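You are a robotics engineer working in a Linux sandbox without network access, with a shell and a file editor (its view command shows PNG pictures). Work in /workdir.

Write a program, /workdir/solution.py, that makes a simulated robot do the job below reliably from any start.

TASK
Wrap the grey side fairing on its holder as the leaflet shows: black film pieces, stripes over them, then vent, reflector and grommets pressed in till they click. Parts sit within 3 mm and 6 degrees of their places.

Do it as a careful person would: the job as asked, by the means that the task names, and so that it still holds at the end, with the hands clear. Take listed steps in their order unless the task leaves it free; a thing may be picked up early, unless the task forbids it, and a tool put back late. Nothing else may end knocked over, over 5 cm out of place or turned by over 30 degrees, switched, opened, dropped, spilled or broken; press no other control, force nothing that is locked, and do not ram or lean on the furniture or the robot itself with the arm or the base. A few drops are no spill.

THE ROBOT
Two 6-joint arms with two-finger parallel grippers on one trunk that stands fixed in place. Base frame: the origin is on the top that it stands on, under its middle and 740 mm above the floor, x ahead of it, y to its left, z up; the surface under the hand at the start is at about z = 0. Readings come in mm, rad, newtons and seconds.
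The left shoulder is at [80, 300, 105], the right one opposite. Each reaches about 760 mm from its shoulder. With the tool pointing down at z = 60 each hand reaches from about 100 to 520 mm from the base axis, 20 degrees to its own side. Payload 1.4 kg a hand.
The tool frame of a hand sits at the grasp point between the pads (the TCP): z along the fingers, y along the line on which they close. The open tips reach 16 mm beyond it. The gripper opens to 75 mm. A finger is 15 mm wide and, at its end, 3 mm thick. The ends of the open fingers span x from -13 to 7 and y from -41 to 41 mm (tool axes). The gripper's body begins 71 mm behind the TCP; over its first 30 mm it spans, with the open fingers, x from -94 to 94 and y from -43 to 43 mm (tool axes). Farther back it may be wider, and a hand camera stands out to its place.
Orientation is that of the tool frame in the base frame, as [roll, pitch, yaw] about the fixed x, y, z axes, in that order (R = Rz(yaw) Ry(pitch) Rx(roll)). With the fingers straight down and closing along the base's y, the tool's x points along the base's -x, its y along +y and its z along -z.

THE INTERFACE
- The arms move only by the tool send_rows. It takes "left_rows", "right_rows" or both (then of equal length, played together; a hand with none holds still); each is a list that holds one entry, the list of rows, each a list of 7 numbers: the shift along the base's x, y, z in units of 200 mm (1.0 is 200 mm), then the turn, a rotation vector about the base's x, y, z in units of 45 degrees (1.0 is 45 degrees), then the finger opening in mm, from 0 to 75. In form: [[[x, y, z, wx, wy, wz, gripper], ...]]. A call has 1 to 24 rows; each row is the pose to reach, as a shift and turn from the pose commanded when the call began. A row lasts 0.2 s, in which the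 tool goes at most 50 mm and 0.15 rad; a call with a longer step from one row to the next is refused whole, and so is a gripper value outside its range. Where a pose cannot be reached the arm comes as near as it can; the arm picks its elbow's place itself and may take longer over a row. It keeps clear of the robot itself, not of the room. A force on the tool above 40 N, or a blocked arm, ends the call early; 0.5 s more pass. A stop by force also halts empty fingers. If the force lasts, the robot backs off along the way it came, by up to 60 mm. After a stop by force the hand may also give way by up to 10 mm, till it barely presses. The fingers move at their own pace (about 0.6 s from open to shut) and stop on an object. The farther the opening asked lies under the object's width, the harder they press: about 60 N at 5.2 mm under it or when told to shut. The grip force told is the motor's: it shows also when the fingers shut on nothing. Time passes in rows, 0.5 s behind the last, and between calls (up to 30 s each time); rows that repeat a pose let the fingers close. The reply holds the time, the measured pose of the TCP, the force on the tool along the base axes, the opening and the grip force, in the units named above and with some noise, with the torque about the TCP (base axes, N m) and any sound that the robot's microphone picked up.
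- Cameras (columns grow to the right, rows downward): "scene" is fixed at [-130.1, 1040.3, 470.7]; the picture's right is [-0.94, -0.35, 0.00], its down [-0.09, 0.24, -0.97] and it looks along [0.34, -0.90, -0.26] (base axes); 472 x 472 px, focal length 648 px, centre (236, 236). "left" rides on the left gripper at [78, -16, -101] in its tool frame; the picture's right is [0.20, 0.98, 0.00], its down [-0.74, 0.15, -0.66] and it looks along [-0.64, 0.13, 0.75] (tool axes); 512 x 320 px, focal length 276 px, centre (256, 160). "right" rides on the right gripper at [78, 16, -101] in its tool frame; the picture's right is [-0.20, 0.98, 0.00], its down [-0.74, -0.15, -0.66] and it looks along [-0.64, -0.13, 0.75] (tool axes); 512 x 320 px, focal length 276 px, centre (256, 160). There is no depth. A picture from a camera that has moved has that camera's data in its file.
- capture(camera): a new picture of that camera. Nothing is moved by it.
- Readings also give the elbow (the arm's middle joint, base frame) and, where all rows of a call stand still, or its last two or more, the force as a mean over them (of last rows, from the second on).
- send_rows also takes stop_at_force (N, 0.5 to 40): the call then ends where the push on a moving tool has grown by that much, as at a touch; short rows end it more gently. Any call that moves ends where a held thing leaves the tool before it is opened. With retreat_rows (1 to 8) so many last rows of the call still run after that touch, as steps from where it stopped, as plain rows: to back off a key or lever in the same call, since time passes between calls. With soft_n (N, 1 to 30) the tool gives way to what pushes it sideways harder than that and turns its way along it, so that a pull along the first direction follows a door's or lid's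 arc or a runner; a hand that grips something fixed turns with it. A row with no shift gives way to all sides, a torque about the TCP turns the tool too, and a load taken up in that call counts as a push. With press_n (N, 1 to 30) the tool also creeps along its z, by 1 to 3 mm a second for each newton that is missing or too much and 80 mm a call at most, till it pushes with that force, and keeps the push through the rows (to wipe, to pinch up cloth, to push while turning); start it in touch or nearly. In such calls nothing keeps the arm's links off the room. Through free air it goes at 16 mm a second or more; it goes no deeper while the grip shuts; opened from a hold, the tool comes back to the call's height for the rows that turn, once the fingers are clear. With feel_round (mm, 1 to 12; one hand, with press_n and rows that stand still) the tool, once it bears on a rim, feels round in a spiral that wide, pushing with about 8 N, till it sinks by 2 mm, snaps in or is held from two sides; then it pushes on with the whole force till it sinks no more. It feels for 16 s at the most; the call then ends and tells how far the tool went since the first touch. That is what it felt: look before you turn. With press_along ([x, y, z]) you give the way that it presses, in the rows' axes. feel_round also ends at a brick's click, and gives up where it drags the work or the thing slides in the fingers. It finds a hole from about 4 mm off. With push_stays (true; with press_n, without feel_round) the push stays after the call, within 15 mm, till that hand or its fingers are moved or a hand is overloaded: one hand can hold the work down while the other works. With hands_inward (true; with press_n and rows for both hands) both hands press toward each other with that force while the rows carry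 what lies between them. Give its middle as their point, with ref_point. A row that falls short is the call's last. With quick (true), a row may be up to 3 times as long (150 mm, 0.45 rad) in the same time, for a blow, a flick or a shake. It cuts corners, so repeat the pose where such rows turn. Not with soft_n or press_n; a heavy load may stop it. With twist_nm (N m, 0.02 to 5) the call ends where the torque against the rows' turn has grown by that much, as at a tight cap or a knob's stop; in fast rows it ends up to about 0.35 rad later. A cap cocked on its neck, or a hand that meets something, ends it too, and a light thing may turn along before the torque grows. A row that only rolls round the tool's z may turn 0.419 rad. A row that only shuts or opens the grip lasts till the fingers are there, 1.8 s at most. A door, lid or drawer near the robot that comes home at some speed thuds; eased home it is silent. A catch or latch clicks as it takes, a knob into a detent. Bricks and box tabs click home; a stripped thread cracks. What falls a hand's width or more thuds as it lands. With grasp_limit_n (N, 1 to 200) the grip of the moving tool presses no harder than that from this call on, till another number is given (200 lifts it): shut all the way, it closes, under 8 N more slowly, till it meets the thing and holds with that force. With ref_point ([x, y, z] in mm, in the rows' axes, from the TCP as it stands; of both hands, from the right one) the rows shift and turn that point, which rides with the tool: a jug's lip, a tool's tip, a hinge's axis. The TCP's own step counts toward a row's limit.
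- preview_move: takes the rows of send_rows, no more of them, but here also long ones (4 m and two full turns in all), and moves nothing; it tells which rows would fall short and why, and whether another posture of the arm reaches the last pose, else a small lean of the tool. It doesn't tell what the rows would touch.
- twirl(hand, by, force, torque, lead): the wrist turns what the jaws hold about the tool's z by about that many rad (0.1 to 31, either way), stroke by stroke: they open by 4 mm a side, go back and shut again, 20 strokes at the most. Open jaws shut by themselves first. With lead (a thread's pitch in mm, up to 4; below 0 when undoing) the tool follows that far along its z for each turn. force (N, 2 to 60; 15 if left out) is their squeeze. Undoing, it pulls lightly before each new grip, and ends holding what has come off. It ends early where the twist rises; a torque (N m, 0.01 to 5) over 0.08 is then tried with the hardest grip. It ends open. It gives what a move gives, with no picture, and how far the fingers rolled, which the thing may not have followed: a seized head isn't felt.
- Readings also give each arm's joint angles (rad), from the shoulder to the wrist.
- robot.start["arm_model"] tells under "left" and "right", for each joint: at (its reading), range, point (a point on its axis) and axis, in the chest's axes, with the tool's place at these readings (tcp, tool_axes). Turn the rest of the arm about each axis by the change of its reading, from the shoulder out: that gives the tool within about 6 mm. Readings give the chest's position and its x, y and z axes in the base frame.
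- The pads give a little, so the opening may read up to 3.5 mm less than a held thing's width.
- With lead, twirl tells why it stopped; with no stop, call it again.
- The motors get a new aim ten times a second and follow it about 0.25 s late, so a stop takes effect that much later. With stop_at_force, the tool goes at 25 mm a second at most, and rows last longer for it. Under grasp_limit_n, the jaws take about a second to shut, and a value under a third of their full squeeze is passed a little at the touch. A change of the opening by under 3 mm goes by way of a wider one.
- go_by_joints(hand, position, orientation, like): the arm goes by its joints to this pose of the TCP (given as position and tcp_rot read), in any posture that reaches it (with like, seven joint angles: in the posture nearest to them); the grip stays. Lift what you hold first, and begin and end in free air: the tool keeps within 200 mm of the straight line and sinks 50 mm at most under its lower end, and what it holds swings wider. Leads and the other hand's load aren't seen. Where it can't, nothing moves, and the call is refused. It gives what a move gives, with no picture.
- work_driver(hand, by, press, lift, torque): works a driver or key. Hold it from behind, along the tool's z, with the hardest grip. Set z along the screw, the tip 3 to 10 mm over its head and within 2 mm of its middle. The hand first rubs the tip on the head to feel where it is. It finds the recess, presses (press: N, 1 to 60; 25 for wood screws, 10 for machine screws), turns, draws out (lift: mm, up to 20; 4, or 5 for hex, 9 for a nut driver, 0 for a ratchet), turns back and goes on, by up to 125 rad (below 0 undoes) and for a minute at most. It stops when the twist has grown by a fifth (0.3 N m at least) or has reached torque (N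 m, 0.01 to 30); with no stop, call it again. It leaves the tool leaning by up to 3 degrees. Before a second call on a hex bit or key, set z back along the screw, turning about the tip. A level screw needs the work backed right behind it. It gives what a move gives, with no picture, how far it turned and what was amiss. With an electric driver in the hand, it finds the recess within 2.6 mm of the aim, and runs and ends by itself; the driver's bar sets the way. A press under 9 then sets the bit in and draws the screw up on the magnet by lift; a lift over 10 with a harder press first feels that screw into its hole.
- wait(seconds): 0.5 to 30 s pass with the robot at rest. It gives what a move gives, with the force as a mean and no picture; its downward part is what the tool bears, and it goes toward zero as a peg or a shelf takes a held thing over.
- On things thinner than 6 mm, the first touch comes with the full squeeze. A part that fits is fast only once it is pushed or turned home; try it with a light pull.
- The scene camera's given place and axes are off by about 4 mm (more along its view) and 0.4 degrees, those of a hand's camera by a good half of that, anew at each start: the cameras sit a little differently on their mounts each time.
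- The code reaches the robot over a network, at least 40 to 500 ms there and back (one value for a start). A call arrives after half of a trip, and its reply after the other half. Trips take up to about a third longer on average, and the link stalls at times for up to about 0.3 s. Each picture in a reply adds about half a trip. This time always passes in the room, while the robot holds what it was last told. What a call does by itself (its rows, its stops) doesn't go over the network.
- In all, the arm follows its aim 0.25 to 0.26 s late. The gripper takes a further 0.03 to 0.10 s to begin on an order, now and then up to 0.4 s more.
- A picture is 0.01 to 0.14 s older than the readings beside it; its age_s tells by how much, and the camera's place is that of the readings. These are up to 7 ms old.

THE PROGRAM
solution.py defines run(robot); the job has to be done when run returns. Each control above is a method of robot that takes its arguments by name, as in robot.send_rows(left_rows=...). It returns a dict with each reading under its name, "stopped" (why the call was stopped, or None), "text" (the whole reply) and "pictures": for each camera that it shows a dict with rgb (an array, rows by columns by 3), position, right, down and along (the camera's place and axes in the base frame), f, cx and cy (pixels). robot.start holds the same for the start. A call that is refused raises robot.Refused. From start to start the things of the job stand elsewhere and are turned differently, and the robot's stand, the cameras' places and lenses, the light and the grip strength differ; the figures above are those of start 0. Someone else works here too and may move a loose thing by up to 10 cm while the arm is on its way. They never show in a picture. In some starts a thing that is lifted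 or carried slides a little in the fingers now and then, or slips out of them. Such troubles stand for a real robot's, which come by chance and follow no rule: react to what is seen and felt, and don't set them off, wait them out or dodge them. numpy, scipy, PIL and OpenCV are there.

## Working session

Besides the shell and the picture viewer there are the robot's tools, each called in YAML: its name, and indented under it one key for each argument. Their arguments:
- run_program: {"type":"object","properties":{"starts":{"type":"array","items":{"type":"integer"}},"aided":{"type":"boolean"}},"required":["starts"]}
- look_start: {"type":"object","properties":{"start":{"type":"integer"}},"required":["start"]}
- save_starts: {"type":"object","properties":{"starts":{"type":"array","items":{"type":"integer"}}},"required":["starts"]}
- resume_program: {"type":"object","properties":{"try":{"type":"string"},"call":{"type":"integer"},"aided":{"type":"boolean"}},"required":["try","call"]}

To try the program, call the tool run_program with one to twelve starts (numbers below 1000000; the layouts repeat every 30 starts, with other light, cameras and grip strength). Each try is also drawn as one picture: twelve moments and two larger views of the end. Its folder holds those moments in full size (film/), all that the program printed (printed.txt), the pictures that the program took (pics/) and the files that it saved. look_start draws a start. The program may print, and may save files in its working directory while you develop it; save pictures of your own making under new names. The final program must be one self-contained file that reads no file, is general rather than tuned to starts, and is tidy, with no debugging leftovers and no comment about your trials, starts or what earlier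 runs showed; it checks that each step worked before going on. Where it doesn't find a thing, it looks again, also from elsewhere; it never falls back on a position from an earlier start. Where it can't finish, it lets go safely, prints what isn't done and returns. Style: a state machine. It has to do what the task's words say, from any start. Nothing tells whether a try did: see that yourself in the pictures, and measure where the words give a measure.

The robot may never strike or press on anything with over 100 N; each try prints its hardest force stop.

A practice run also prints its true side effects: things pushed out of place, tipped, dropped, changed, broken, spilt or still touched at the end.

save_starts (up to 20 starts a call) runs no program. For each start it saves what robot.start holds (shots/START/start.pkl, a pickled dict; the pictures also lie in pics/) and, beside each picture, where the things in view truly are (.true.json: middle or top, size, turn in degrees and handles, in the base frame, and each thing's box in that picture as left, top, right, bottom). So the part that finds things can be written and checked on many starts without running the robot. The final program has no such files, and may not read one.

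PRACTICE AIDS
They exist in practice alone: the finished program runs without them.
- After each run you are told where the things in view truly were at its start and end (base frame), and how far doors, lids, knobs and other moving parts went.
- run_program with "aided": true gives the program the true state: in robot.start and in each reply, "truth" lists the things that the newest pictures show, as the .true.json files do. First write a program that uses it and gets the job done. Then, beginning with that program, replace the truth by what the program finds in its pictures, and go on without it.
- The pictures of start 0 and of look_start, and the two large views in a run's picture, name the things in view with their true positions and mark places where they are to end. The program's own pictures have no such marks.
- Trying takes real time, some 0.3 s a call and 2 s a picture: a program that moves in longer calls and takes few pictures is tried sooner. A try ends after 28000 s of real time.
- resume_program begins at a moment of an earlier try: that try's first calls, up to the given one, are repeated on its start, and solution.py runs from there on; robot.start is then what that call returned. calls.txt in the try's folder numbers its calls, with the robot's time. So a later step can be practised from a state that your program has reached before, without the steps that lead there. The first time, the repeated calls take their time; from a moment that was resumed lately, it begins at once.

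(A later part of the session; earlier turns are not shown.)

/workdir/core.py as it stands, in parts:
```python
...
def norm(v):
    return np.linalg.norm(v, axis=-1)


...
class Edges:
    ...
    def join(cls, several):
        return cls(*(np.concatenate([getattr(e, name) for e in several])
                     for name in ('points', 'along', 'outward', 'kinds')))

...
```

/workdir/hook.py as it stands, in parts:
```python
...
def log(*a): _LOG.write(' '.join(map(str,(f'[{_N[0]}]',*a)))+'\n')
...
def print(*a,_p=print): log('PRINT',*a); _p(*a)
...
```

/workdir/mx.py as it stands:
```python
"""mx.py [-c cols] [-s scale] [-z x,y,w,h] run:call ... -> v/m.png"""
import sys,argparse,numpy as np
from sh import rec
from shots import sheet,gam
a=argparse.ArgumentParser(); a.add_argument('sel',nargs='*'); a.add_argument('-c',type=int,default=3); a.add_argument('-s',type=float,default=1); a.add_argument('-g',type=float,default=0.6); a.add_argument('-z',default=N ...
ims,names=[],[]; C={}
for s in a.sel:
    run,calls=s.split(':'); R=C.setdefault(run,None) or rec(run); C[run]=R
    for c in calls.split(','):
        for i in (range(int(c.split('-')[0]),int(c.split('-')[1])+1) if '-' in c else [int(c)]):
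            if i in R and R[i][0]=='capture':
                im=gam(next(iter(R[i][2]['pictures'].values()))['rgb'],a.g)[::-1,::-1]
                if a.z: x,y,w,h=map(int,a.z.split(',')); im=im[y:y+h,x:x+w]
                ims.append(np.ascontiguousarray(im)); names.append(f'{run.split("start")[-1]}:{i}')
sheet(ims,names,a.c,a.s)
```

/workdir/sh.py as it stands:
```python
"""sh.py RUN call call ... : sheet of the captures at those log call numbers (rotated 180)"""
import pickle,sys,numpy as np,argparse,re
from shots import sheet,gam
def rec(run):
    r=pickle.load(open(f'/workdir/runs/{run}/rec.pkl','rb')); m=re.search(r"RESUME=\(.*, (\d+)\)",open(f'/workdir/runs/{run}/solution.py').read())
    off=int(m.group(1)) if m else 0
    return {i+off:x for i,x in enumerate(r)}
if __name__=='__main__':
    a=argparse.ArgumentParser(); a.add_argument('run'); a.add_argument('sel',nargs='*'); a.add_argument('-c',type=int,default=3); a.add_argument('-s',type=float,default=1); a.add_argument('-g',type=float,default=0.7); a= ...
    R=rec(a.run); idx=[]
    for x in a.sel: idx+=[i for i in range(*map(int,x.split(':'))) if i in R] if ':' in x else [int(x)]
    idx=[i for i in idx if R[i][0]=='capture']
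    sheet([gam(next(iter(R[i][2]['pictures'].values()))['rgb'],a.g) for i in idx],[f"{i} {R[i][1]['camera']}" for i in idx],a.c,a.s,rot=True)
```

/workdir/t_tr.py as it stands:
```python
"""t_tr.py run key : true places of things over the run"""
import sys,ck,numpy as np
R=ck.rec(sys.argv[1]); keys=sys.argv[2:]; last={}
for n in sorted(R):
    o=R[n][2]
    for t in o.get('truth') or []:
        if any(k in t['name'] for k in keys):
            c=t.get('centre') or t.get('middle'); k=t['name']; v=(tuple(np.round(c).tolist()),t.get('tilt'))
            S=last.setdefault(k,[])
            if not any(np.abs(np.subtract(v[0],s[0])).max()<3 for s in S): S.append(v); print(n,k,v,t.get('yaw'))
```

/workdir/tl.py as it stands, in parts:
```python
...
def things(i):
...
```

View /workdir/v/m.png

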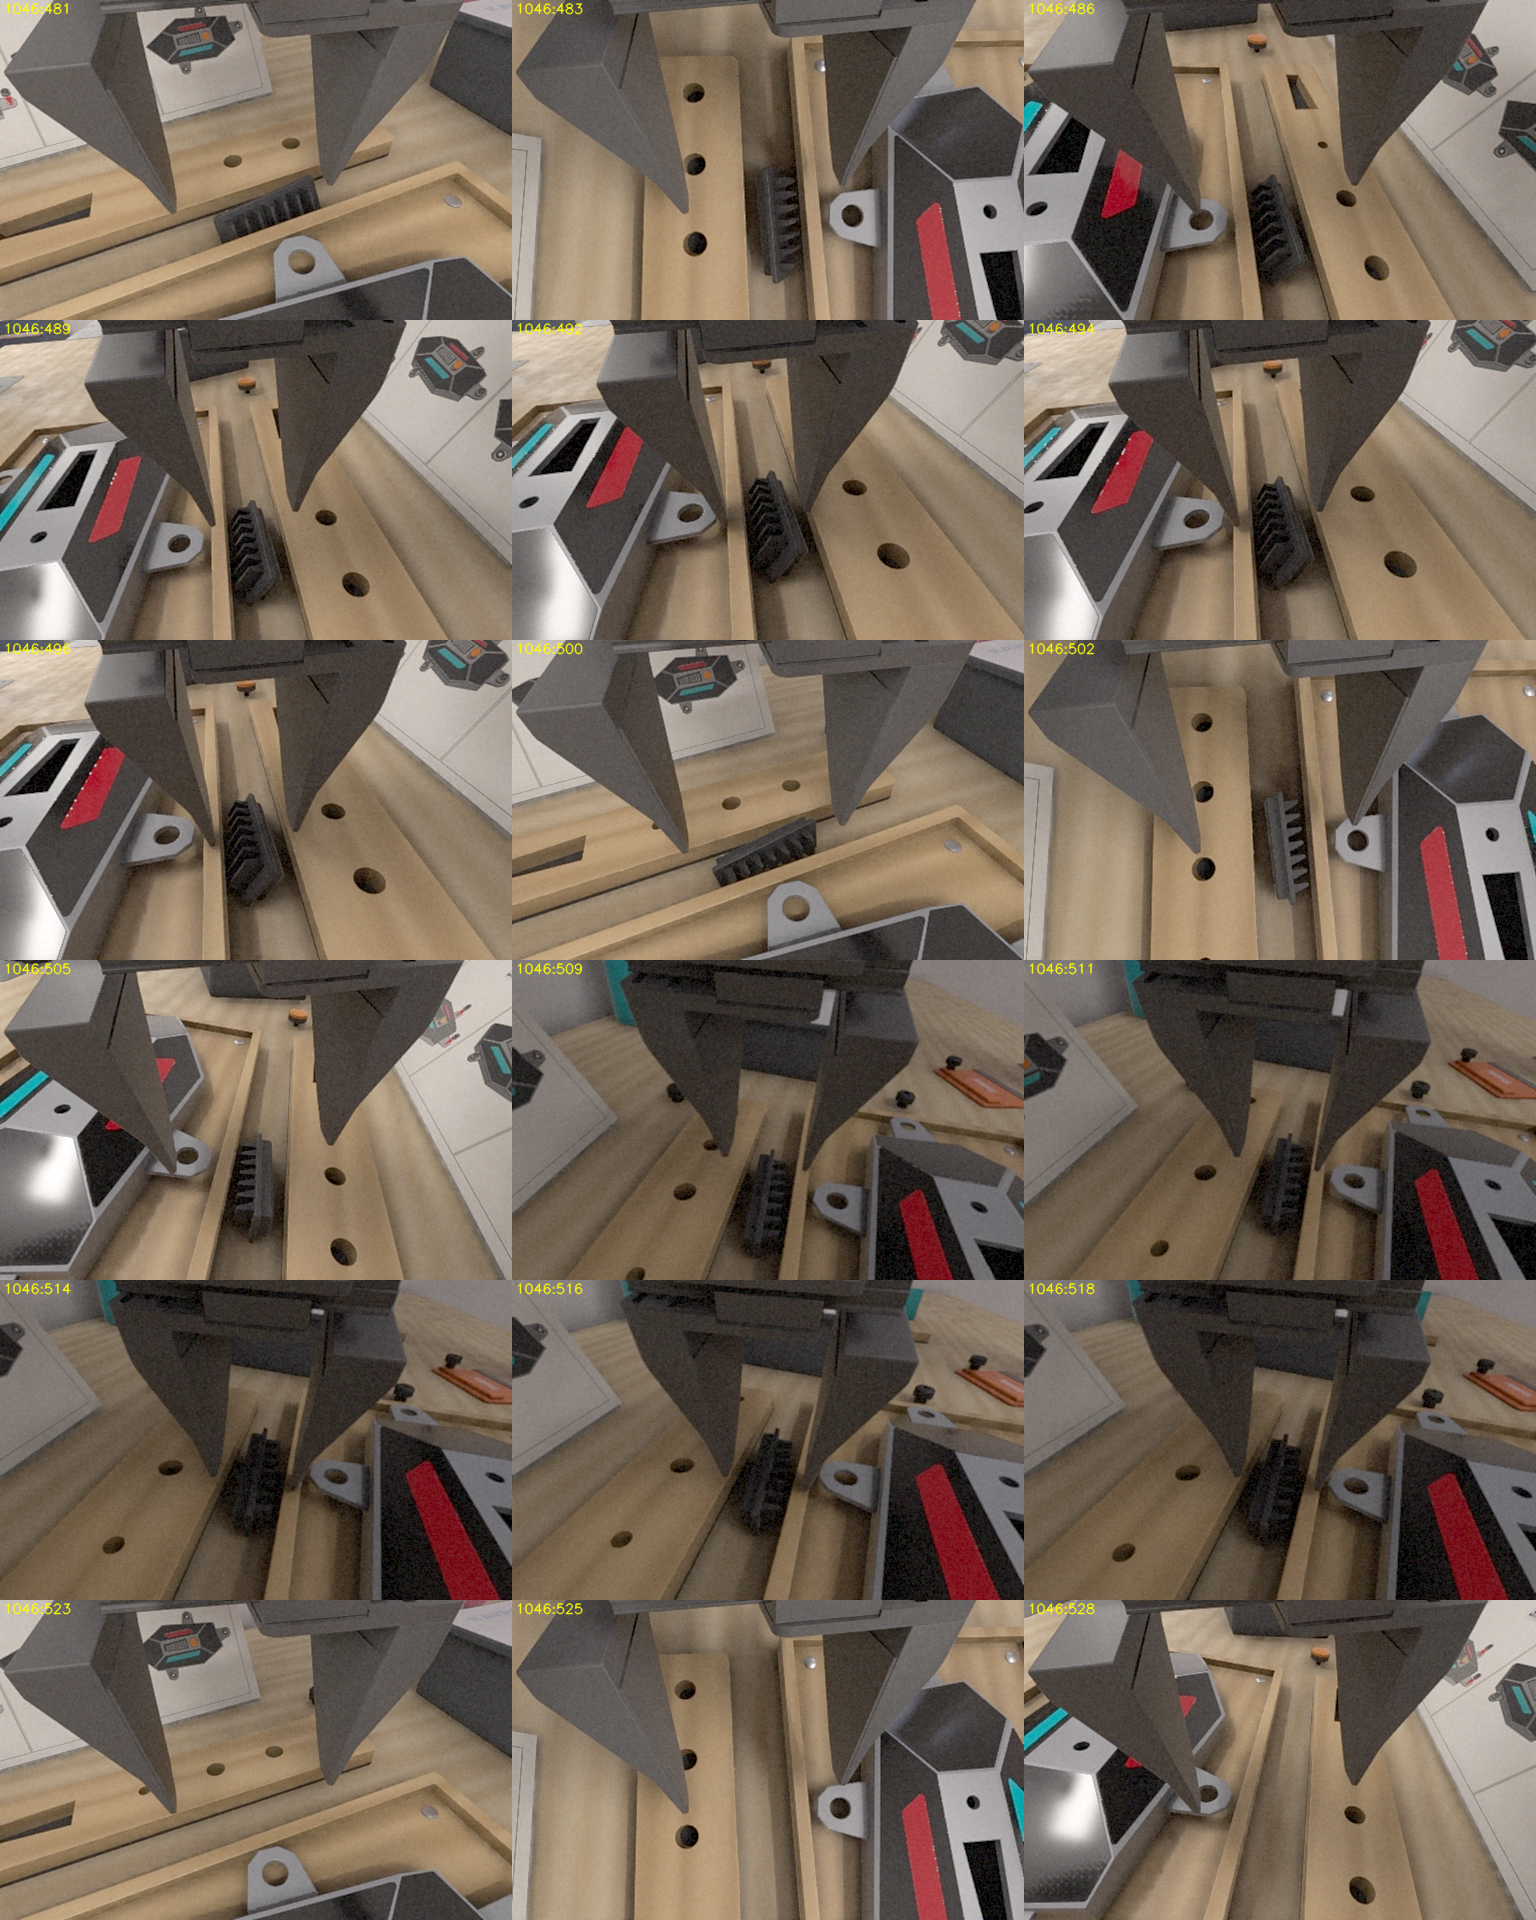

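```bash
cd /workdir && cat t_rec2.py ck.py; sed -n 1,119p src/f_find.py | head -5; cat src/c_see.py | sed -n 95,244p
```

```text
import sys,ck,core,re,glob,pickle,os
from core import *
np.set_printoptions(precision=1,suppress=True,linewidth=200)
def cases(pattern):
    for d in sorted(glob.glob('runs/'+pattern)):
        run=d.split('/')[1]; R=ck.rec(run); L=open(d+'/log.txt').read()
        for m in re.finditer(r'\[(\d+)\] examine (\w+) \[([^\]]+)\]',L):
            call=int(m.group(1)); near=vec(*map(float,m.group(3).split())); J=ck.job(run,call-1); c=J.cell
            prev=max(int(x) for x in re.findall(r'\[(\d+)\] (?:scan|STATE|examine)',L) if int(x)<call)
            views=[]
            for k in range(prev+1,call+1):
                if R[k][0]=='capture':
                    v=ck.view(J,R,k); v.cover([apply(block @ film.on_liner, film.outline) for hand, block in c.blocks.items() for film in c.films_on(hand)], 7)
                    views.append(c.bench.blank_out(v,max(near[2]+3,21)))
            T=[t for t in R[call][2].get('truth',[]) if any(k in t['name'] for k in ('grommet','refl','vent'))]
            t=min(T,key=lambda t:norm(vec(*t['centre'])-near)) if T else None
            yield run,call,m.group(2),near,views,(t['name'].split()[1],t['tilt'],round(norm(vec(*t['centre'])-near))) if t else None
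if __name__=='__main__':
  for run,call,name,near,views,t in cases(sys.argv[1]):
    out=[]
    for p in PARTS:
        if p.round==(name!='vent'):
            core.DBG=[]; s,P=recognise(views,p,near); out.append(sorted(core.DBG,key=lambda x:-x[2])[:(1 if p.round else 4)])
    print(run[9:],call,name[0],t,len(views),str(out).replace('np.float64','').replace('np.int64',''),flush=True)
"""load(RUN) -> (namespace, {call: job loader}, rec)"""
import pickle,io,runpy,os,sys,numpy as np,core
from sh import rec
class FR:
    class Refused(Exception): pass
def job(run,call):
    ck=pickle.load(open(f'/workdir/runs/{run}/ck.pkl','rb')); call=max(k for k in ck if k<=call)
    class U(pickle.Unpickler):
        def persistent_load(s,p): return FR() if p=='robot' else FR.Refused if p[0]=='refused' else core.FILMS[p[1]] if p[0]=='film' else core.PARTS[p[1]] if p[0]=='part' else getattr(core,p[1])
    J=U(io.BytesIO(ck[call])).load()
    if not hasattr(J,'work'): J.work=J.queue[0] if J.queue else None
    return J
def view(J,R,call):
    """the view of that capture, with the arms as they stood"""
    for a in J.cell.arms.values():
        a.take_in(R[max(k for k in R if k<call and R[k][0]!='capture')][2])
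    h=R[call][1]['camera']; pic=R[call][2]['pictures'][h]
    v=J.cell.arms[h].view_of(pic); v.rgb=pic['rgb']; return v
# ---------------------------------------------------------------------------- finding things

FREE = vec(30, 30, 30, 0.15, 0.15, 0.15)
NEARLY_KNOWN = vec(3, 3, 2, 0.015, 0.015, 0.015)

    """Points on a model's edges, each with its direction, the way out and the kind of its contrast."""

    def __init__(self, points, along, outward, kinds):
        self.points, self.along, self.outward = points, along, outward
        self.kinds = np.broadcast_to(kinds, (len(points), 2, 3))

    def __getitem__(self, chosen):
        return Edges(self.points[chosen], self.along[chosen], self.outward[chosen], self.kinds[chosen])

    def __len__(self):
        return len(self.points)

    @classmethod
    def join(cls, several):
        return cls(*(np.concatenate([getattr(e, name) for e in several])
                     for name in ('points', 'along', 'outward', 'kinds')))

    @classmethod
    def line(cls, a, b, kind, spacing, up=Z):
        """The edge from a to b of a face that lies on its left."""
        t = spaced(a, b, spacing, 2)[:-1, None]
        along = np.tile(unit(b - a), (len(t), 1))
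        return cls(a + t * (b - a), along, unit(np.cross(along, up)), kind)

    @classmethod
    def polygon(cls, points, kind, spacing, up=Z):
        return cls.join([cls.line(a, b, kind, spacing, up) for a, b in sides(points)])

    @classmethod
    def circle(cls, centre, radius, kind, count=12):
        outward = apply(turn(Z, np.arange(count) * 2 * np.pi / count), X)
        return cls(centre + radius * outward, np.cross(Z, outward), outward, kind)

    @classmethod
    def outline(cls, pieces, kinds, view, pose, spacing=2.5):
        """The silhouette of convex pieces at that pose, a point every few pixels."""
        flat = [view.project(apply(pose, piece)) for piece in pieces]
        hulls = [cv2.convexHull(u.astype(np.float32), returnPoints=False)[:, 0] for u in flat]
        eye = apply(inv(pose), view.eye)
        found = []
        for piece, u, hull, kind in zip(pieces, flat, hulls, kinds):
            following = np.roll(hull, -1)
            ends = np.r_[0, np.cumsum(norm(u[following] - u[hull]))]
            at = np.arange(spacing / 2, min(ends[-1], 3000), spacing)
            k = np.searchsorted(ends, at) - 1
            a, b = piece[hull[k]], piece[following[k]]
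            points = a + ((at - ends[k]) / np.diff(ends)[k])[:, None] * (b - a)
            found.append(cls(points, unit(b - a), unit(np.cross(b - a, points - eye)), kind))
        edges = cls.join(found)
        pixel = np.median(norm(edges.points - eye)) / view.focal
        probe = view.project(apply(pose, edges.points + 1.5 * pixel * edges.outward))
        free = np.ones(len(edges), bool)
        for u, hull in zip(flat, hulls):
            a, side = u[hull], u[np.roll(hull, -1)] - u[hull]
            off = probe[:, None] - a
            free &= (side[:, 0] * off[..., 1] - side[:, 1] * off[..., 0]).min(1) < 0
        return edges[free]

    def at(self, pose):
        r = pose[:3, :3].T
        return Edges(apply(pose, self.points), self.along @ r, self.outward @ r, self.kinds)

    def facing(self, eye):
        return (unit(eye - self.points) * self.outward).sum(-1)


def search_edges(view, edges, reach):
    """Looks across each edge for its contrast: the edge's normal in the picture, how many pixels
    out the contrast lies, and whether it was found."""
    pixels = view.project(edges.points)
    along = unit(view.project(edges.points + 0.5 * edges.along) - pixels)
    normal = along[:, ::-1] * (1, -1)
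    normal *= np.sign(((view.project(edges.points + 0.5 * edges.outward) - pixels) * normal).sum(1))[:, None]
    offsets = np.arange(-reach - 1.5, reach + 1.6, 0.5)
    spots = pixels[:, None] + offsets[:, None] * normal[:, None]
    profile = sample(view.layers, spots[:, :, None] + vec(-1, 0, 1)[:, None] * along[:, None, None]).mean(2)
    rise, offsets = profile[:, 4:] - profile[:, :-4], offsets[2:-2]
    score = np.einsum('nsc,nkc->nsk', rise, edges.kinds).max(-1)
    contrast = score / (0.5 * (profile[:, 4:, 0] + profile[:, :-4, 0]) + 0.15)
    peak = (score[:, 1:-1] >= score[:, :-2]) & (score[:, 1:-1] >= score[:, 2:])
    liking = np.minimum(contrast, 1.2 + 0.2 * contrast) * np.exp(-0.5 * (offsets / reach) ** 2)
    best = np.argmax(liking[:, 1:-1] * peak, 1) + 1
    rows = np.arange(len(best))
    before, here, after = (score[rows, best + k] for k in (-1, 0, 1))
    fine = 0.25 * (before - after) / np.minimum(before - 2 * here + after, -1e-6)
    return normal, offsets[best] + np.clip(fine, -0.5, 0.5), peak[rows, best - 1] & (contrast[rows, best] > 0.35)


def best_step(slopes, misses, found, reach, prior, strayed):
    """A robust least-squares step toward found edges, its information, and how many of them then agree."""
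    step = np.zeros(len(prior))
    for scale in (reach / 2, reach / 3, reach / 5, reach / 5):
        weights = found / (1 + ((misses - slopes @ step) / scale) ** 2) / max(0.6, reach / 3) ** 2
        info = (slopes.T * weights) @ slopes
        step = np.linalg.solve(info + prior, slopes.T @ (weights * misses) - prior @ strayed)
    return step, info, int((found & (abs(misses - slopes @ step) < 1)).sum())


class Fit:
    """Fits a model's pose to the edges in some views.

    edges_in(view, pose) gives the edges, in the model's frame, that the view should show. spread is
    how far the pose may stray from the first guess (shift and turn, model axes), and reaches are
    the search widths in pixels, one for each round.
    """

    def __init__(self, views, edges_in, pose, spread, reaches):
        self.pose, prior = pose, np.diag(1 / np.square(spread))
        for reach in reaches:
            rows = [self._measure(view, edges_in(view, self.pose), reach) for view in views]
            slopes, misses, found = (np.concatenate(column) for column in zip(*rows))
            step, self.info, self.found = best_step(slopes, misses, found, reach, prior, step_of(inv(pose) @ self.pose))
            self.pose = self.pose @ nudge(step)
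        self.seen = len(found)
        self.share = self.found / max(self.seen, 1)

    def _measure(self, view, edges, reach):
        edges = edges[view.shows(apply(self.pose, edges.points))]
        if not len(edges):
            return np.zeros((0, 6)), np.zeros(0), np.zeros(0, bool)
        placed = edges.at(self.pose)
        normal, misses, found = search_edges(view, placed, reach)
        pixels = view.project(placed.points)
        slope = np.stack([((view.project(placed.points + 0.1 * axis) - pixels) * normal).sum(1) / 0.1
                          for axis in self.pose[:3, :3].T], 1)
        return np.c_[slope, np.cross(edges.points, slope)], misses, found


def match_plan(view, z, low, high, evidence, pattern, headings, cell=4.0):
    """Finds a pattern on the level z within an area: its best pose and how well it matches.

    evidence(light, warm, red) rates the picture's colours; pattern holds (polygon, weight) pairs,
    each drawn over the ones before it.
    """
    x, y = np.meshgrid(np.arange(low[0], high[0], cell), np.arange(low[1], high[1], cell))
    points = np.dstack([x, y, np.full(x.shape, z)])
    plan = (evidence(*view.colours(view.project(points))) * view.shows(points)).astype(np.float32)
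    half = int(max(norm(polygon[:, :2]).max() for polygon, _ in pattern) / cell) + 1
    best = (None, -np.inf)
    for heading in headings:
        kernel = np.zeros((2 * half + 1,) * 2, np.float32)
        for polygon, weight in pattern:
            fill(kernel, apply(turn(Z, heading), polygon)[:, :2] / cell + half + 0.5, weight)
        score = cv2.filter2D(plan, -1, kernel / abs(kernel).sum(), borderType=cv2.BORDER_CONSTANT)
        spot = np.unravel_index(score.argmax(), score.shape)
        if score[spot] > best[1]:
            best = shift(points[spot] * (1, 1, 0)) @ turn(Z, heading), score[spot]
    return best
```

```bash
cd /workdir && grep -n -A75 "STATE begin vent" runs/063_start1041/log.txt | grep -v " fit \|scan" | cut -c1-200 | head -24; python3 mx.py -c 3 -s 1 063_start1041:484-522
```

```text
273:[463] STATE begin vent t 1000.1
345-[490] examine vent [462.  19.  11.] ('vent', array([458.9,  13. ,  23.7]), 'tilt 2')
346-[490] STATE approach vent t 1067.9
347-[490] plan vent left vent cost 1.4 lean -10 roll 0 op 38 pick z [ 0.03 -0.15 -0.99] x [ 0.    0.99 -0.15] place z [ 0.   -0.17 -0.98] x [-0.    0.98 -0.17] [301. -67.  42.]
--
364:[506] STATE begin vent t 1094.9
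429-[513] examine vent [459.  13.  26.] ('vent', array([453.9,  19.5,   7.3]), 'tilt 2')
430-[513] STATE approach vent t 1109.7
431-[513] plan vent left vent cost 20.7 lean -10 roll 0 op 38 pick z [ 0.03 -0.16 -0.99] x [ 0.    0.99 -0.16] place z [ 0.   -0.17 -0.98] x [-0.    0.98 -0.17] [301. -67.  42.]
432-[516] STATE take vent t 1121.6
433-[520]   ! send_rows ['left_rows'] stopped in row 2 (left hand): the held thing left the tool; the commanded pose is now the measured one
434-[522] PRINT Trouble: the vent is not in the fingers
435-[522] STATE look_again vent t 1130.6
436:[522] STATE begin vent t 1130.6
501-[529] examine vent [454.  19.  10.] ('vent', array([456. , -11.2,  17.2]), 'tilt 1')
502-[529] STATE approach vent t 1143.7
503-[529] plan vent right vent cost 0.3 lean -10 roll 0 op 38 pick z [ 0.01  0.17 -0.98] x [ 0.01 -0.98 -0.17] place z [-0.    0.17 -0.98] x [ 0.   -0.98 -0.17] [301. -67.  42.]
505-[533] locate [8.6 0.8 0.9] True 
507-[535] locate [-0.7 -0.9 -0.2] True 
509-[537] locate [-0.6  1.4  0. ] True 
510-[537] STATE take vent t 1161.5
```

View /workdir/v/m.png

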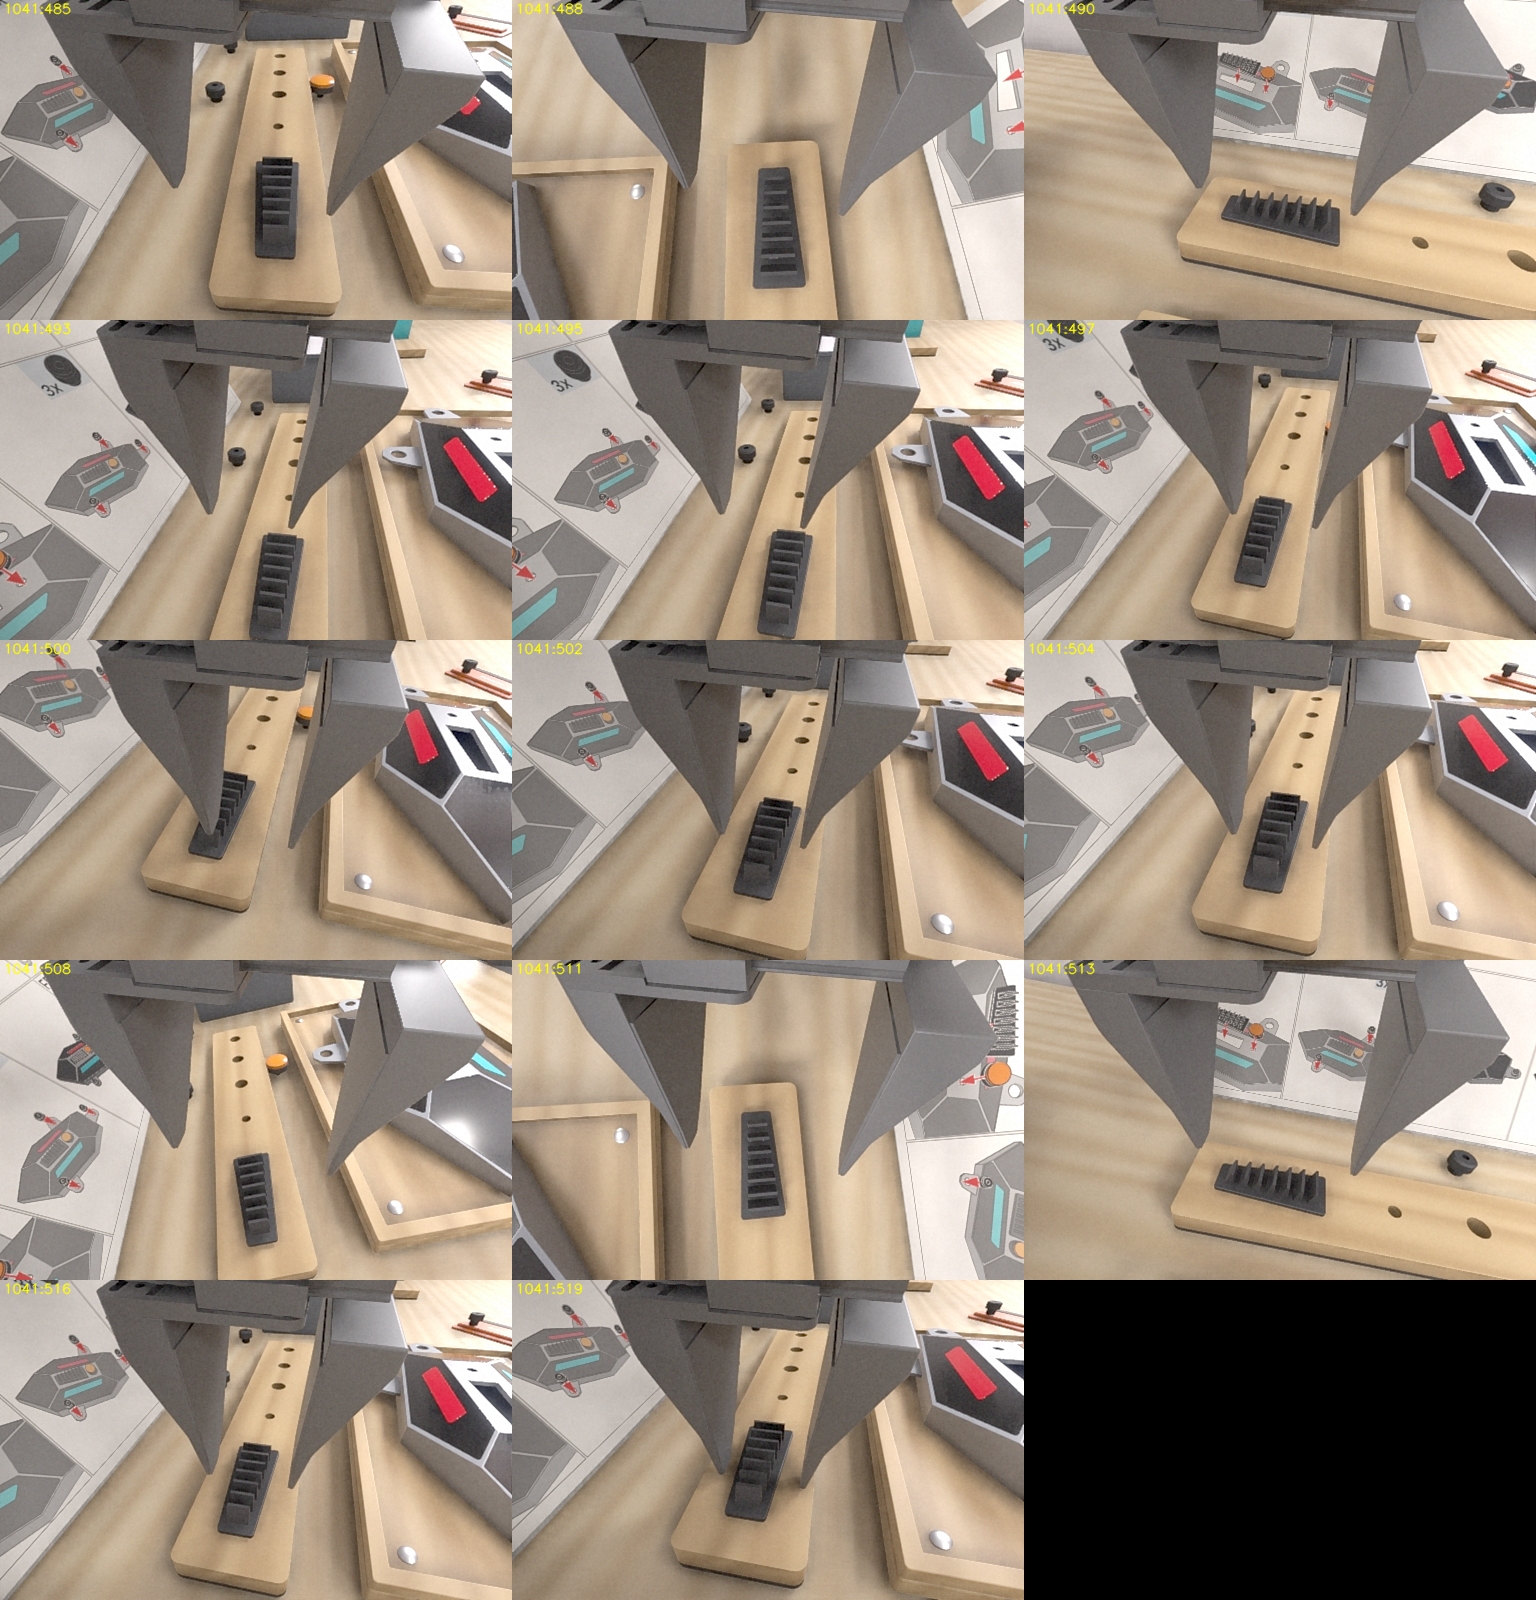

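```bash
cd /workdir && cat > t_h2.py <<'E'
import re,glob,numpy as np,tl,collections
from sh import rec
C=collections.Counter()
for i in range(30):
    T=tl.things(i)
    T=T.values() if isinstance(T,dict) else T
    for t in T:
        if any(k in t['name'] for k in ('grommet','refl','vent')): C[(t['name'][:14],t['centre'][2],t.get('tilt'))]+=1
print(sorted(C.items()))
E=collections.defaultdict(list)
for d in sorted(glob.glob('runs/06[23]_*')):
    R=rec(d[5:]); L=open(d+'/log.txt').read()
    for m in re.finditer(r"\[(\d+)\] examine \w+ \[[^\]]+\] \('(\w+)', array\(\[([^\]]+)\]\), 'tilt (\d+)'",L):
        c=int(m.group(1)); p=np.array([float(x) for x in m.group(3).split(',')]); k=m.group(2)
        T=[t for t in R[c][2].get('truth',[]) if k in t['name']]
        if not T: continue
        t=min(T,key=lambda t:np.linalg.norm(t['centre']-p))
        if abs(int(m.group(4))-t['tilt'])>15: print('tilt wrong',d[5:],c,k,m.group(4),t['tilt']); continue
        if t['tilt']<10: E[k].append((round(p[2]+{'vent':2.45,'reflector':1,'grommet':1.1}[k]-t['centre'][2],1),'B' if t['centre'][2]>14 else ''))
for k,v in E.items(): print(k,' '.join('%s%s'%x for x in sorted(v)))
E
python3 t_h2.py
```

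```text
[(('black vent gri', 10.0, 0), 21), (('black vent gri', 11.0, 59), 1), (('black vent gri', 19.0, 0), 7), (('orange reflect', 9.0, 44), 1), (('orange reflect', 10.0, 0), 23), (('rubber grommet', 9.0, 0), 69), (('rubber grommet', 9.0, 90), 1), (('rubber grommet', 9.0, 93), 2), (('rubber grommet', 10.0, 92), 1), (('rubber grommet', 13.0, 0), 1), (('rubber grommet', 13.0, 90), 2), (('rubber grommet', 16.0, 5), 1), (('rubber grommet', 18.0, 0), 5)]
tilt wrong 063_start1043 577 grommet 1 90
tilt wrong 063_start1046 486 vent 1 59
tilt wrong 063_start1046 505 vent 5 90
vent -9.2B -2.3 -1.3 -0.6 -0.4 -0.1 0.4 0.6B 0.6B 0.8 0.9 0.9 1.1 7.1B
reflector -5.8 -4.0 -3.6 -2.9 -2.8 -1.8 -1.6 -1.0 -0.8 -0.2 0.2 0.3 1.7
grommet -13.4 -12.0 -7.6 -6.2 -4.8 -4.1 -4.0 -4.0 -2.9 -2.6B -1.8 -1.6 -1.2 -1.2 -1.0 -0.7 -0.2 0.0 0.1B 0.2 0.5 0.6 0.8 1.1 1.1B 2.1 2.6 2.7 3.0
```

```bash
cd /workdir && python3 - <<'E'
from sh import rec
import numpy as np,glob
R=rec('063_start1041')
print(sorted({t['name'] for c in R for t in R[c][2].get('truth') or []}))
for d in sorted(glob.glob('runs/06[23]_*')):
    R=rec(d[5:]); first={}; out=[]
    for c in sorted(R):
        for t in R[c][2].get('truth') or []:
            n=t['name']
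            if any(k in n for k in ('film','stripe','grommet','vent','reflector')) and 'board' not in n: continue
            p=np.array(t.get('centre') or t.get('middle') or t.get('top'))
            S=first.setdefault(n,[])
            if not any(np.abs(p-s).max()<8 for s in S):
                if S and c>0 and not any(k in n for k in('panel','roll','block','liner')): out.append((c,n[:18],(p-S[0]).tolist()))
                S.append(p)
    print(d[5:],out[:5])
E
grep -n -A90 "STATE begin grommet" runs/063_start1043/log.txt | grep -v " fit \|scan" | cut -c1-210 | head -70; python3 t_tr.py 063_start1043 grommet panel rack
```

```text
['black vent grille', 'cross screwdriver', 'fittings board', 'gold cup washer', 'grey side fairing', 'liner block', 'long black film piece', 'orange felt squeegee', 'orange reflector', 'pointed black film piece', 'red vinyl stripe', 'rubber grommet', 'short black film piece', 'side fairing leaflet', 'slotted rack', 'stepped side panel', 'tapered black film piece', 'teal header sign', 'teal vinyl roll', 'teal vinyl stripe']
062_start1 []
062_start16 []
062_start18 []
062_start2 []
062_start21 []
062_start23 [(166, 'grey side fairing', [0.0, -1.0, 8.0])]
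062_start24 [(170, 'grey side fairing', [0.0, -3.0, 12.0])]
062_start26 []
062_start27 []
062_start29 []
062_start4 []
062_start8 []
063_start1022 []
063_start1023 []
063_start1027 []
063_start1028 []
063_start1029 []
063_start1033 []
063_start1041 [(520, 'fittings board', [-1.0, -36.0, 0.0])]
063_start1043 [(32, 'gold cup washer', [0.0, 50.0, 0.0]), (73, 'rubber screen moun', [0.0, 50.0, 0.0]), (773, 'slotted rack', [-18.0, 7.0, 0.0]), (773, 'teal header sign', [-16.0, 9.0, 0.0])]
063_start1045 [(581, 'grey side fairing', [0.0, -2.0, 10.0])]
063_start1046 []
063_start1047 []
063_start1049 []
448:[537] STATE begin grommet t 1359.7
537-[543] examine grommet [ 261. -312.   11.] ('grommet', array([ 258.2, -310.9,    6.7]), 'tilt 1')
538-[543] STATE approach grommet t 1371.9
--
567:[571] STATE begin grommet t 1435.7
656-[577] examine grommet [ 484. -281.   11.] ('grommet', array([ 489.6, -294.4,    0.1]), 'tilt 1')
657-[577] STATE approach grommet t 1450.3
--
662:[580] STATE begin grommet t 1457.4
663-[586] examine grommet [ 490. -294.    7.] None
--
766:[609] STATE begin grommet t 1531.4
855-[615] examine grommet [189. -79.   9.] ('grommet', array([189. , -84.5,   7.4]), 'tilt 66')
856-[615] STATE approach grommet t 1546.1
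--
887:[646] STATE begin grommet t 1620.5
--
1016:[736] STATE begin grommet t 1876.7
1105-[745] examine grommet [ 432. -561.    7.] ('grommet', array([ 462.1, -547.1,    3. ]), 'tilt 92')
1106-[745] STATE approach grommet t 1902.2
--
1109:[745] STATE begin grommet t 1902.2
1198-[754] examine grommet [ 462. -548.    8.] ('grommet', array([ 462.6, -546.7,    1.2]), 'tilt 91')
1199-[754] STATE approach grommet t 1933.2
--
1202:[754] STATE begin grommet t 1933.2
1291-[763] examine grommet [ 463. -548.    7.] ('grommet', array([ 462.6, -546.1,    1.8]), 'tilt 80')
1292-[763] STATE approach grommet t 1962.7
--
1299:[777] STATE begin grommet t 1998.4
1300-[783] examine grommet [ 230. -541.    9.] None
--
1395:[797] STATE begin grommet t 2053.9
1484-[806] examine grommet [ 470. -545.    7.] ('grommet', array([ 469.8, -543.6,    0.3]), 'tilt 85')
1485-[806] STATE approach grommet t 2083.8
0 rubber grommet ((429.0, -563.0, 9.0), 0) -79.0
0 stepped side panel ((394.0, -620.0, 64.0), 0) -90.0
0 slotted rack ((385.0, -665.0, 9.0), 0) -90.0
0 stepped side panel ((394.0, -665.0, 64.0), 0) -90.0
5 rubber grommet ((256.0, -311.0, 9.0), 0) 175.0
5 rubber grommet ((484.0, -292.0, 9.0), 0) 30.0
552 rubber grommet ((260.0, -311.0, 42.0), 0) 171.0
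554 rubber grommet ((284.0, -283.0, 66.0), 1) -26.0
555 rubber grommet ((326.0, -265.0, 61.0), 1) 22.0
557 rubber grommet ((322.0, -265.0, 41.0), 1) 22.0
558 rubber grommet ((323.0, -265.0, 33.0), 1) 22.0
560 rubber grommet ((328.0, -263.0, 26.0), 1) 22.0
576 rubber grommet ((544.0, -305.0, 9.0), 90) 74.0
602 rubber grommet ((530.0, -294.0, 31.0), 90) 74.0
604 rubber grommet ((187.0, -78.0, 39.0), 93) -150.0
606 rubber grommet ((187.0, -77.0, 10.0), 93) -151.0
608 rubber grommet ((187.0, -83.0, 8.0), 64) -159.0
624 rubber grommet ((188.0, -70.0, 36.0), 64) -159.0
626 rubber grommet ((244.0, -95.0, 62.0), 7) -15.0
627 rubber grommet ((248.0, -89.0, 59.0), 1) -4.0
629 rubber grommet ((243.0, -92.0, 39.0), 2) -3.0
630 rubber grommet ((244.0, -92.0, 33.0), 2) -3.0
632 rubber grommet ((250.0, -90.0, 32.0), 2) -3.0
633 rubber grommet ((249.0, -89.0, 27.0), 2) -3.0
735 rubber grommet ((459.0, -550.0, 9.0), 90) -175.0
771 stepped side panel ((391.0, -618.0, 68.0), 2) -90.0
773 stepped side panel ((143.0, -544.0, 111.0), 15) -118.0
773 slotted rack ((367.0, -658.0, 9.0), 0) -88.0
773 stepped side panel ((376.0, -657.0, 64.0), 0) -88.0
774 stepped side panel ((145.0, -561.0, 70.0), 19) -119.0
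776 stepped side panel ((162.0, -553.0, 3.0), 90) 15.0
781 rubber grommet ((467.0, -548.0, 9.0), 90) 177.0
```

```bash
cd /workdir && W=260 ./lg.sh 063_start1043 690 " fit |scan" | head -60; cat t_al.py; cat src/b_arm.py | sed -n 45,98p; python3 mx.py -c 3 -s 1 063_start1043:733-736,738-745,764-772
```

```text
[724] examine grommet [ 433. -559.   11.] ('grommet', array([ 431.8, -561.3,    0.3]), 'tilt 1')
[724] STATE approach grommet t 1852.5
[724] plan grommet right grommet 1 cost 41.0 lean -10 roll 0 op 27 pick z [ 0.16  0.   -0.99] x [-0.99 -0.03 -0.16] place z [ 0.17  0.05 -0.98] x [-0.95 -0.26 -0.17] [ 386. -169.   24.]
[727] locate [4.4 1.3 0.3] True 
[727] STATE take grommet t 1860.5
[730] locate [-0.3  1.7  0. ] True 
[732] locate [-0.2  0.6 -0. ] True 
[734] locate [0.  0.3 0. ] True 
[736] PRINT Trouble: the grommet is not in the fingers
[736] STATE look_again grommet t 1876.7
[745] examine grommet [ 432. -561.    7.] ('grommet', array([ 462.1, -547.1,    3. ]), 'tilt 92')
[745] STATE approach grommet t 1902.2
[745] PRINT Trouble: neither arm can take the grommet where it lies
[745] STATE look_again grommet t 1902.2
[754] examine grommet [ 462. -548.    8.] ('grommet', array([ 462.6, -546.7,    1.2]), 'tilt 91')
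[754] STATE approach grommet t 1933.2
[754] PRINT Trouble: neither arm can take the grommet where it lies
[754] STATE look_again grommet t 1933.2
[763] examine grommet [ 463. -548.    7.] ('grommet', array([ 462.6, -546.1,    1.8]), 'tilt 80')
[763] STATE approach grommet t 1962.7
[763] plan grommet right None cost 82.9 lean -100 roll 0 op 33 pick z [ 0.1  -0.34 -0.93] x [-0.02  0.94 -0.35] place z [-0.3  -0.52 -0.8 ] x [ 0.4   0.69 -0.6 ] [ 230. -540.    8.]
[766] STATE take grommet t 1974.1
[772] locate None False 
[772] in_hand False tips [-2.1 -0.4 10.9] turn [ 0. -0. -0.] opening 15.1
[772] STATE set_down grommet t 1984.5
[777] STATE look_again grommet t 1998.4
[783] examine grommet [ 230. -541.    9.] None
[797] examine grommet [ 468. -542.   11.] ('grommet', array([ 470. , -544. ,   -0.1]), 'tilt 90')
[797] STATE approach grommet t 2053.9
[797] PRINT Trouble: neither arm can take the grommet where it lies
[797] STATE look_again grommet t 2053.9
[806] examine grommet [ 470. -545.    7.] ('grommet', array([ 469.8, -543.6,    0.3]), 'tilt 85')
[806] STATE approach grommet t 2083.8
[806] PRINT Trouble: neither arm can take the grommet where it lies
[806] STATE give_up  t 2083.8
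[806] STATE finish  t 2083.8
[807] PRINT Amiss: the grommet is not done
import ck,scene
from core import *
np.set_printoptions(precision=1,suppress=True,linewidth=200)
J=ck.job('062_start23',292); w=J.work; c=J.cell; a=c.arms['right']; print(place(w.pose),place(c.fairing),place(c.blocks['right']),apply(inv(c.fairing),place(w.pose)),apply(inv(c.blocks['right']),place(w.pose)))
P=Planner(c,w.part,w.pose)
h,l,r=grid(deg(range(0,360,10)),deg(range(-40,41,10)),deg([0,-12,12,-24,24]))
tools=w.pose@P.grasps(h,l)@turn(X,r); q=a.solve(tools); ok=joint_room(q)>0.02
room=np.full(len(q),-99.); room[ok]=a.room(q[ok],27,('clutter',),alone=True)
for k in np.argsort(-room)[:12]:
    print(np.degrees([h[k],l[k],r[k]]),scene.why(a,q[k],27)[:0],room[k].round(1),'off',a.room(a.solve(tools[k]@shift(-28*Z))[None],27,('clutter',),alone=True),joint_room(a.solve(tools[k]@shift(-28*Z))).round(2),joint_room(q[k]).round(2),tools[k][:3,0]*10,tools[k][:3,2]*10)
    cc,rr=a.balls(q[k][None],27); d={n:(s.distance(cc[0])-rr) for n,s in a.bench.solids.items() if n!='clutter'}; print('     ',[(n,round(v.min()),int(v.argmin()),cc[0][v.argmin()].round().tolist()) for n,v in d.items() if v.min()<5 and n!='bench'],len(rr))
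    pitch = (np.arctan2(m[..., 0, 2], m[..., 2, 2]) + 1) % (2 * np.pi) - 1
    out = norm(wrist[..., :2]) - LINKS[0, 0] - LINKS[3, 2] * np.sin(pitch)
    up = wrist[..., 2] - LINKS[3, 2] * np.cos(pitch)
    upper, fore = norm(LINKS[1:3])
    bend = np.arccos(np.clip((out ** 2 + up ** 2 - upper ** 2 - fore ** 2) / (2 * upper * fore), -1, 1))
    lift = np.arctan2(out, up) - np.arctan2(fore * np.sin(bend), upper + fore * np.cos(bend))
    elbow = bend - np.arctan2(LINKS[2, 0], LINKS[2, 2])
    return np.stack([swing, lift, elbow, pitch - lift - elbow, np.arcsin(np.clip(-m[..., 1, 2], -1, 1)),
                     np.arctan2(m[..., 1, 0], m[..., 1, 1])], -1)


def joint_room(q):
    return np.minimum(q - JOINT_LOW, JOINT_HIGH - q).min(-1)


def gravity_torques(hand, q):
    poses = link_poses(hand, q)
    torques = np.zeros(q.shape)
    for link, mass, centre in LINK_MASSES:
        centre = apply(poses[link], vec(*centre))
        for joint in range(1, link + 1):
            moment = np.cross(centre - place(poses[joint]), -9.81e-3 * mass * Z)
            torques[..., joint] += (moment * (poses[joint][..., :3, :3] @ JOINT_AXES[joint])).sum(-1)
    return torques


def finger_pieces(opening):
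    """Convex pieces (their corners, tool frame) of both fingers, from the tips back."""
    pieces = []
    for sign in (1, -1):
        rings = [[(x, sign * (opening / 2 + y), z) for x in (x0, x1) for y in (y0, y1)]
                 for z, x0, x1, y0, y1 in FINGER]
        pieces += [np.array(a + b) for a, b in zip(rings, rings[1:])]
    return pieces


def gripper_balls(hand, opening):
    """Balls (x, y, z, radius; tool frame) on the gripper, with more room the farther from the tips."""
    balls = []
    for z in (0, -4, -9, -16, -25, -36, -48, -60, -68, -80):
        x0, x1, y0, y1 = (np.interp(-z, -FINGER[:, 0], column) for column in FINGER.T[1:])
        for x in np.linspace(x0, x1, 2 + int((x1 - x0) / 24)):
            balls += [(x, sign * (opening / 2 + y), z, -0.07 * z) for sign in (1, -1) for y in (y0, y1)]
    balls += [(x, y, -92, 16) for x in (-86, -57, -29, 0) for y in (-36, 0, 36)]
    side = SIDE[hand]
    return np.array(balls + [(81, -16 * side, -122, 24), (45, -12 * side, -126, 14), (10, -6 * side, -128, 14)])


def gripper_bulk(hand, opening):
    """Coarser balls on the gripper, as wide as the robot's guard against meeting itself takes it."""
    return np.array([(-48, 0, -72, 73), (81, -17 * SIDE[hand], -126, 34), (35, -10 * SIDE[hand], -126, 16)]
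                    + [(x, sign * opening / 2, z, r) for x, z, r in ((0, -6, 5), (-8, -22, 15)) for sign in (1, -1)])
```

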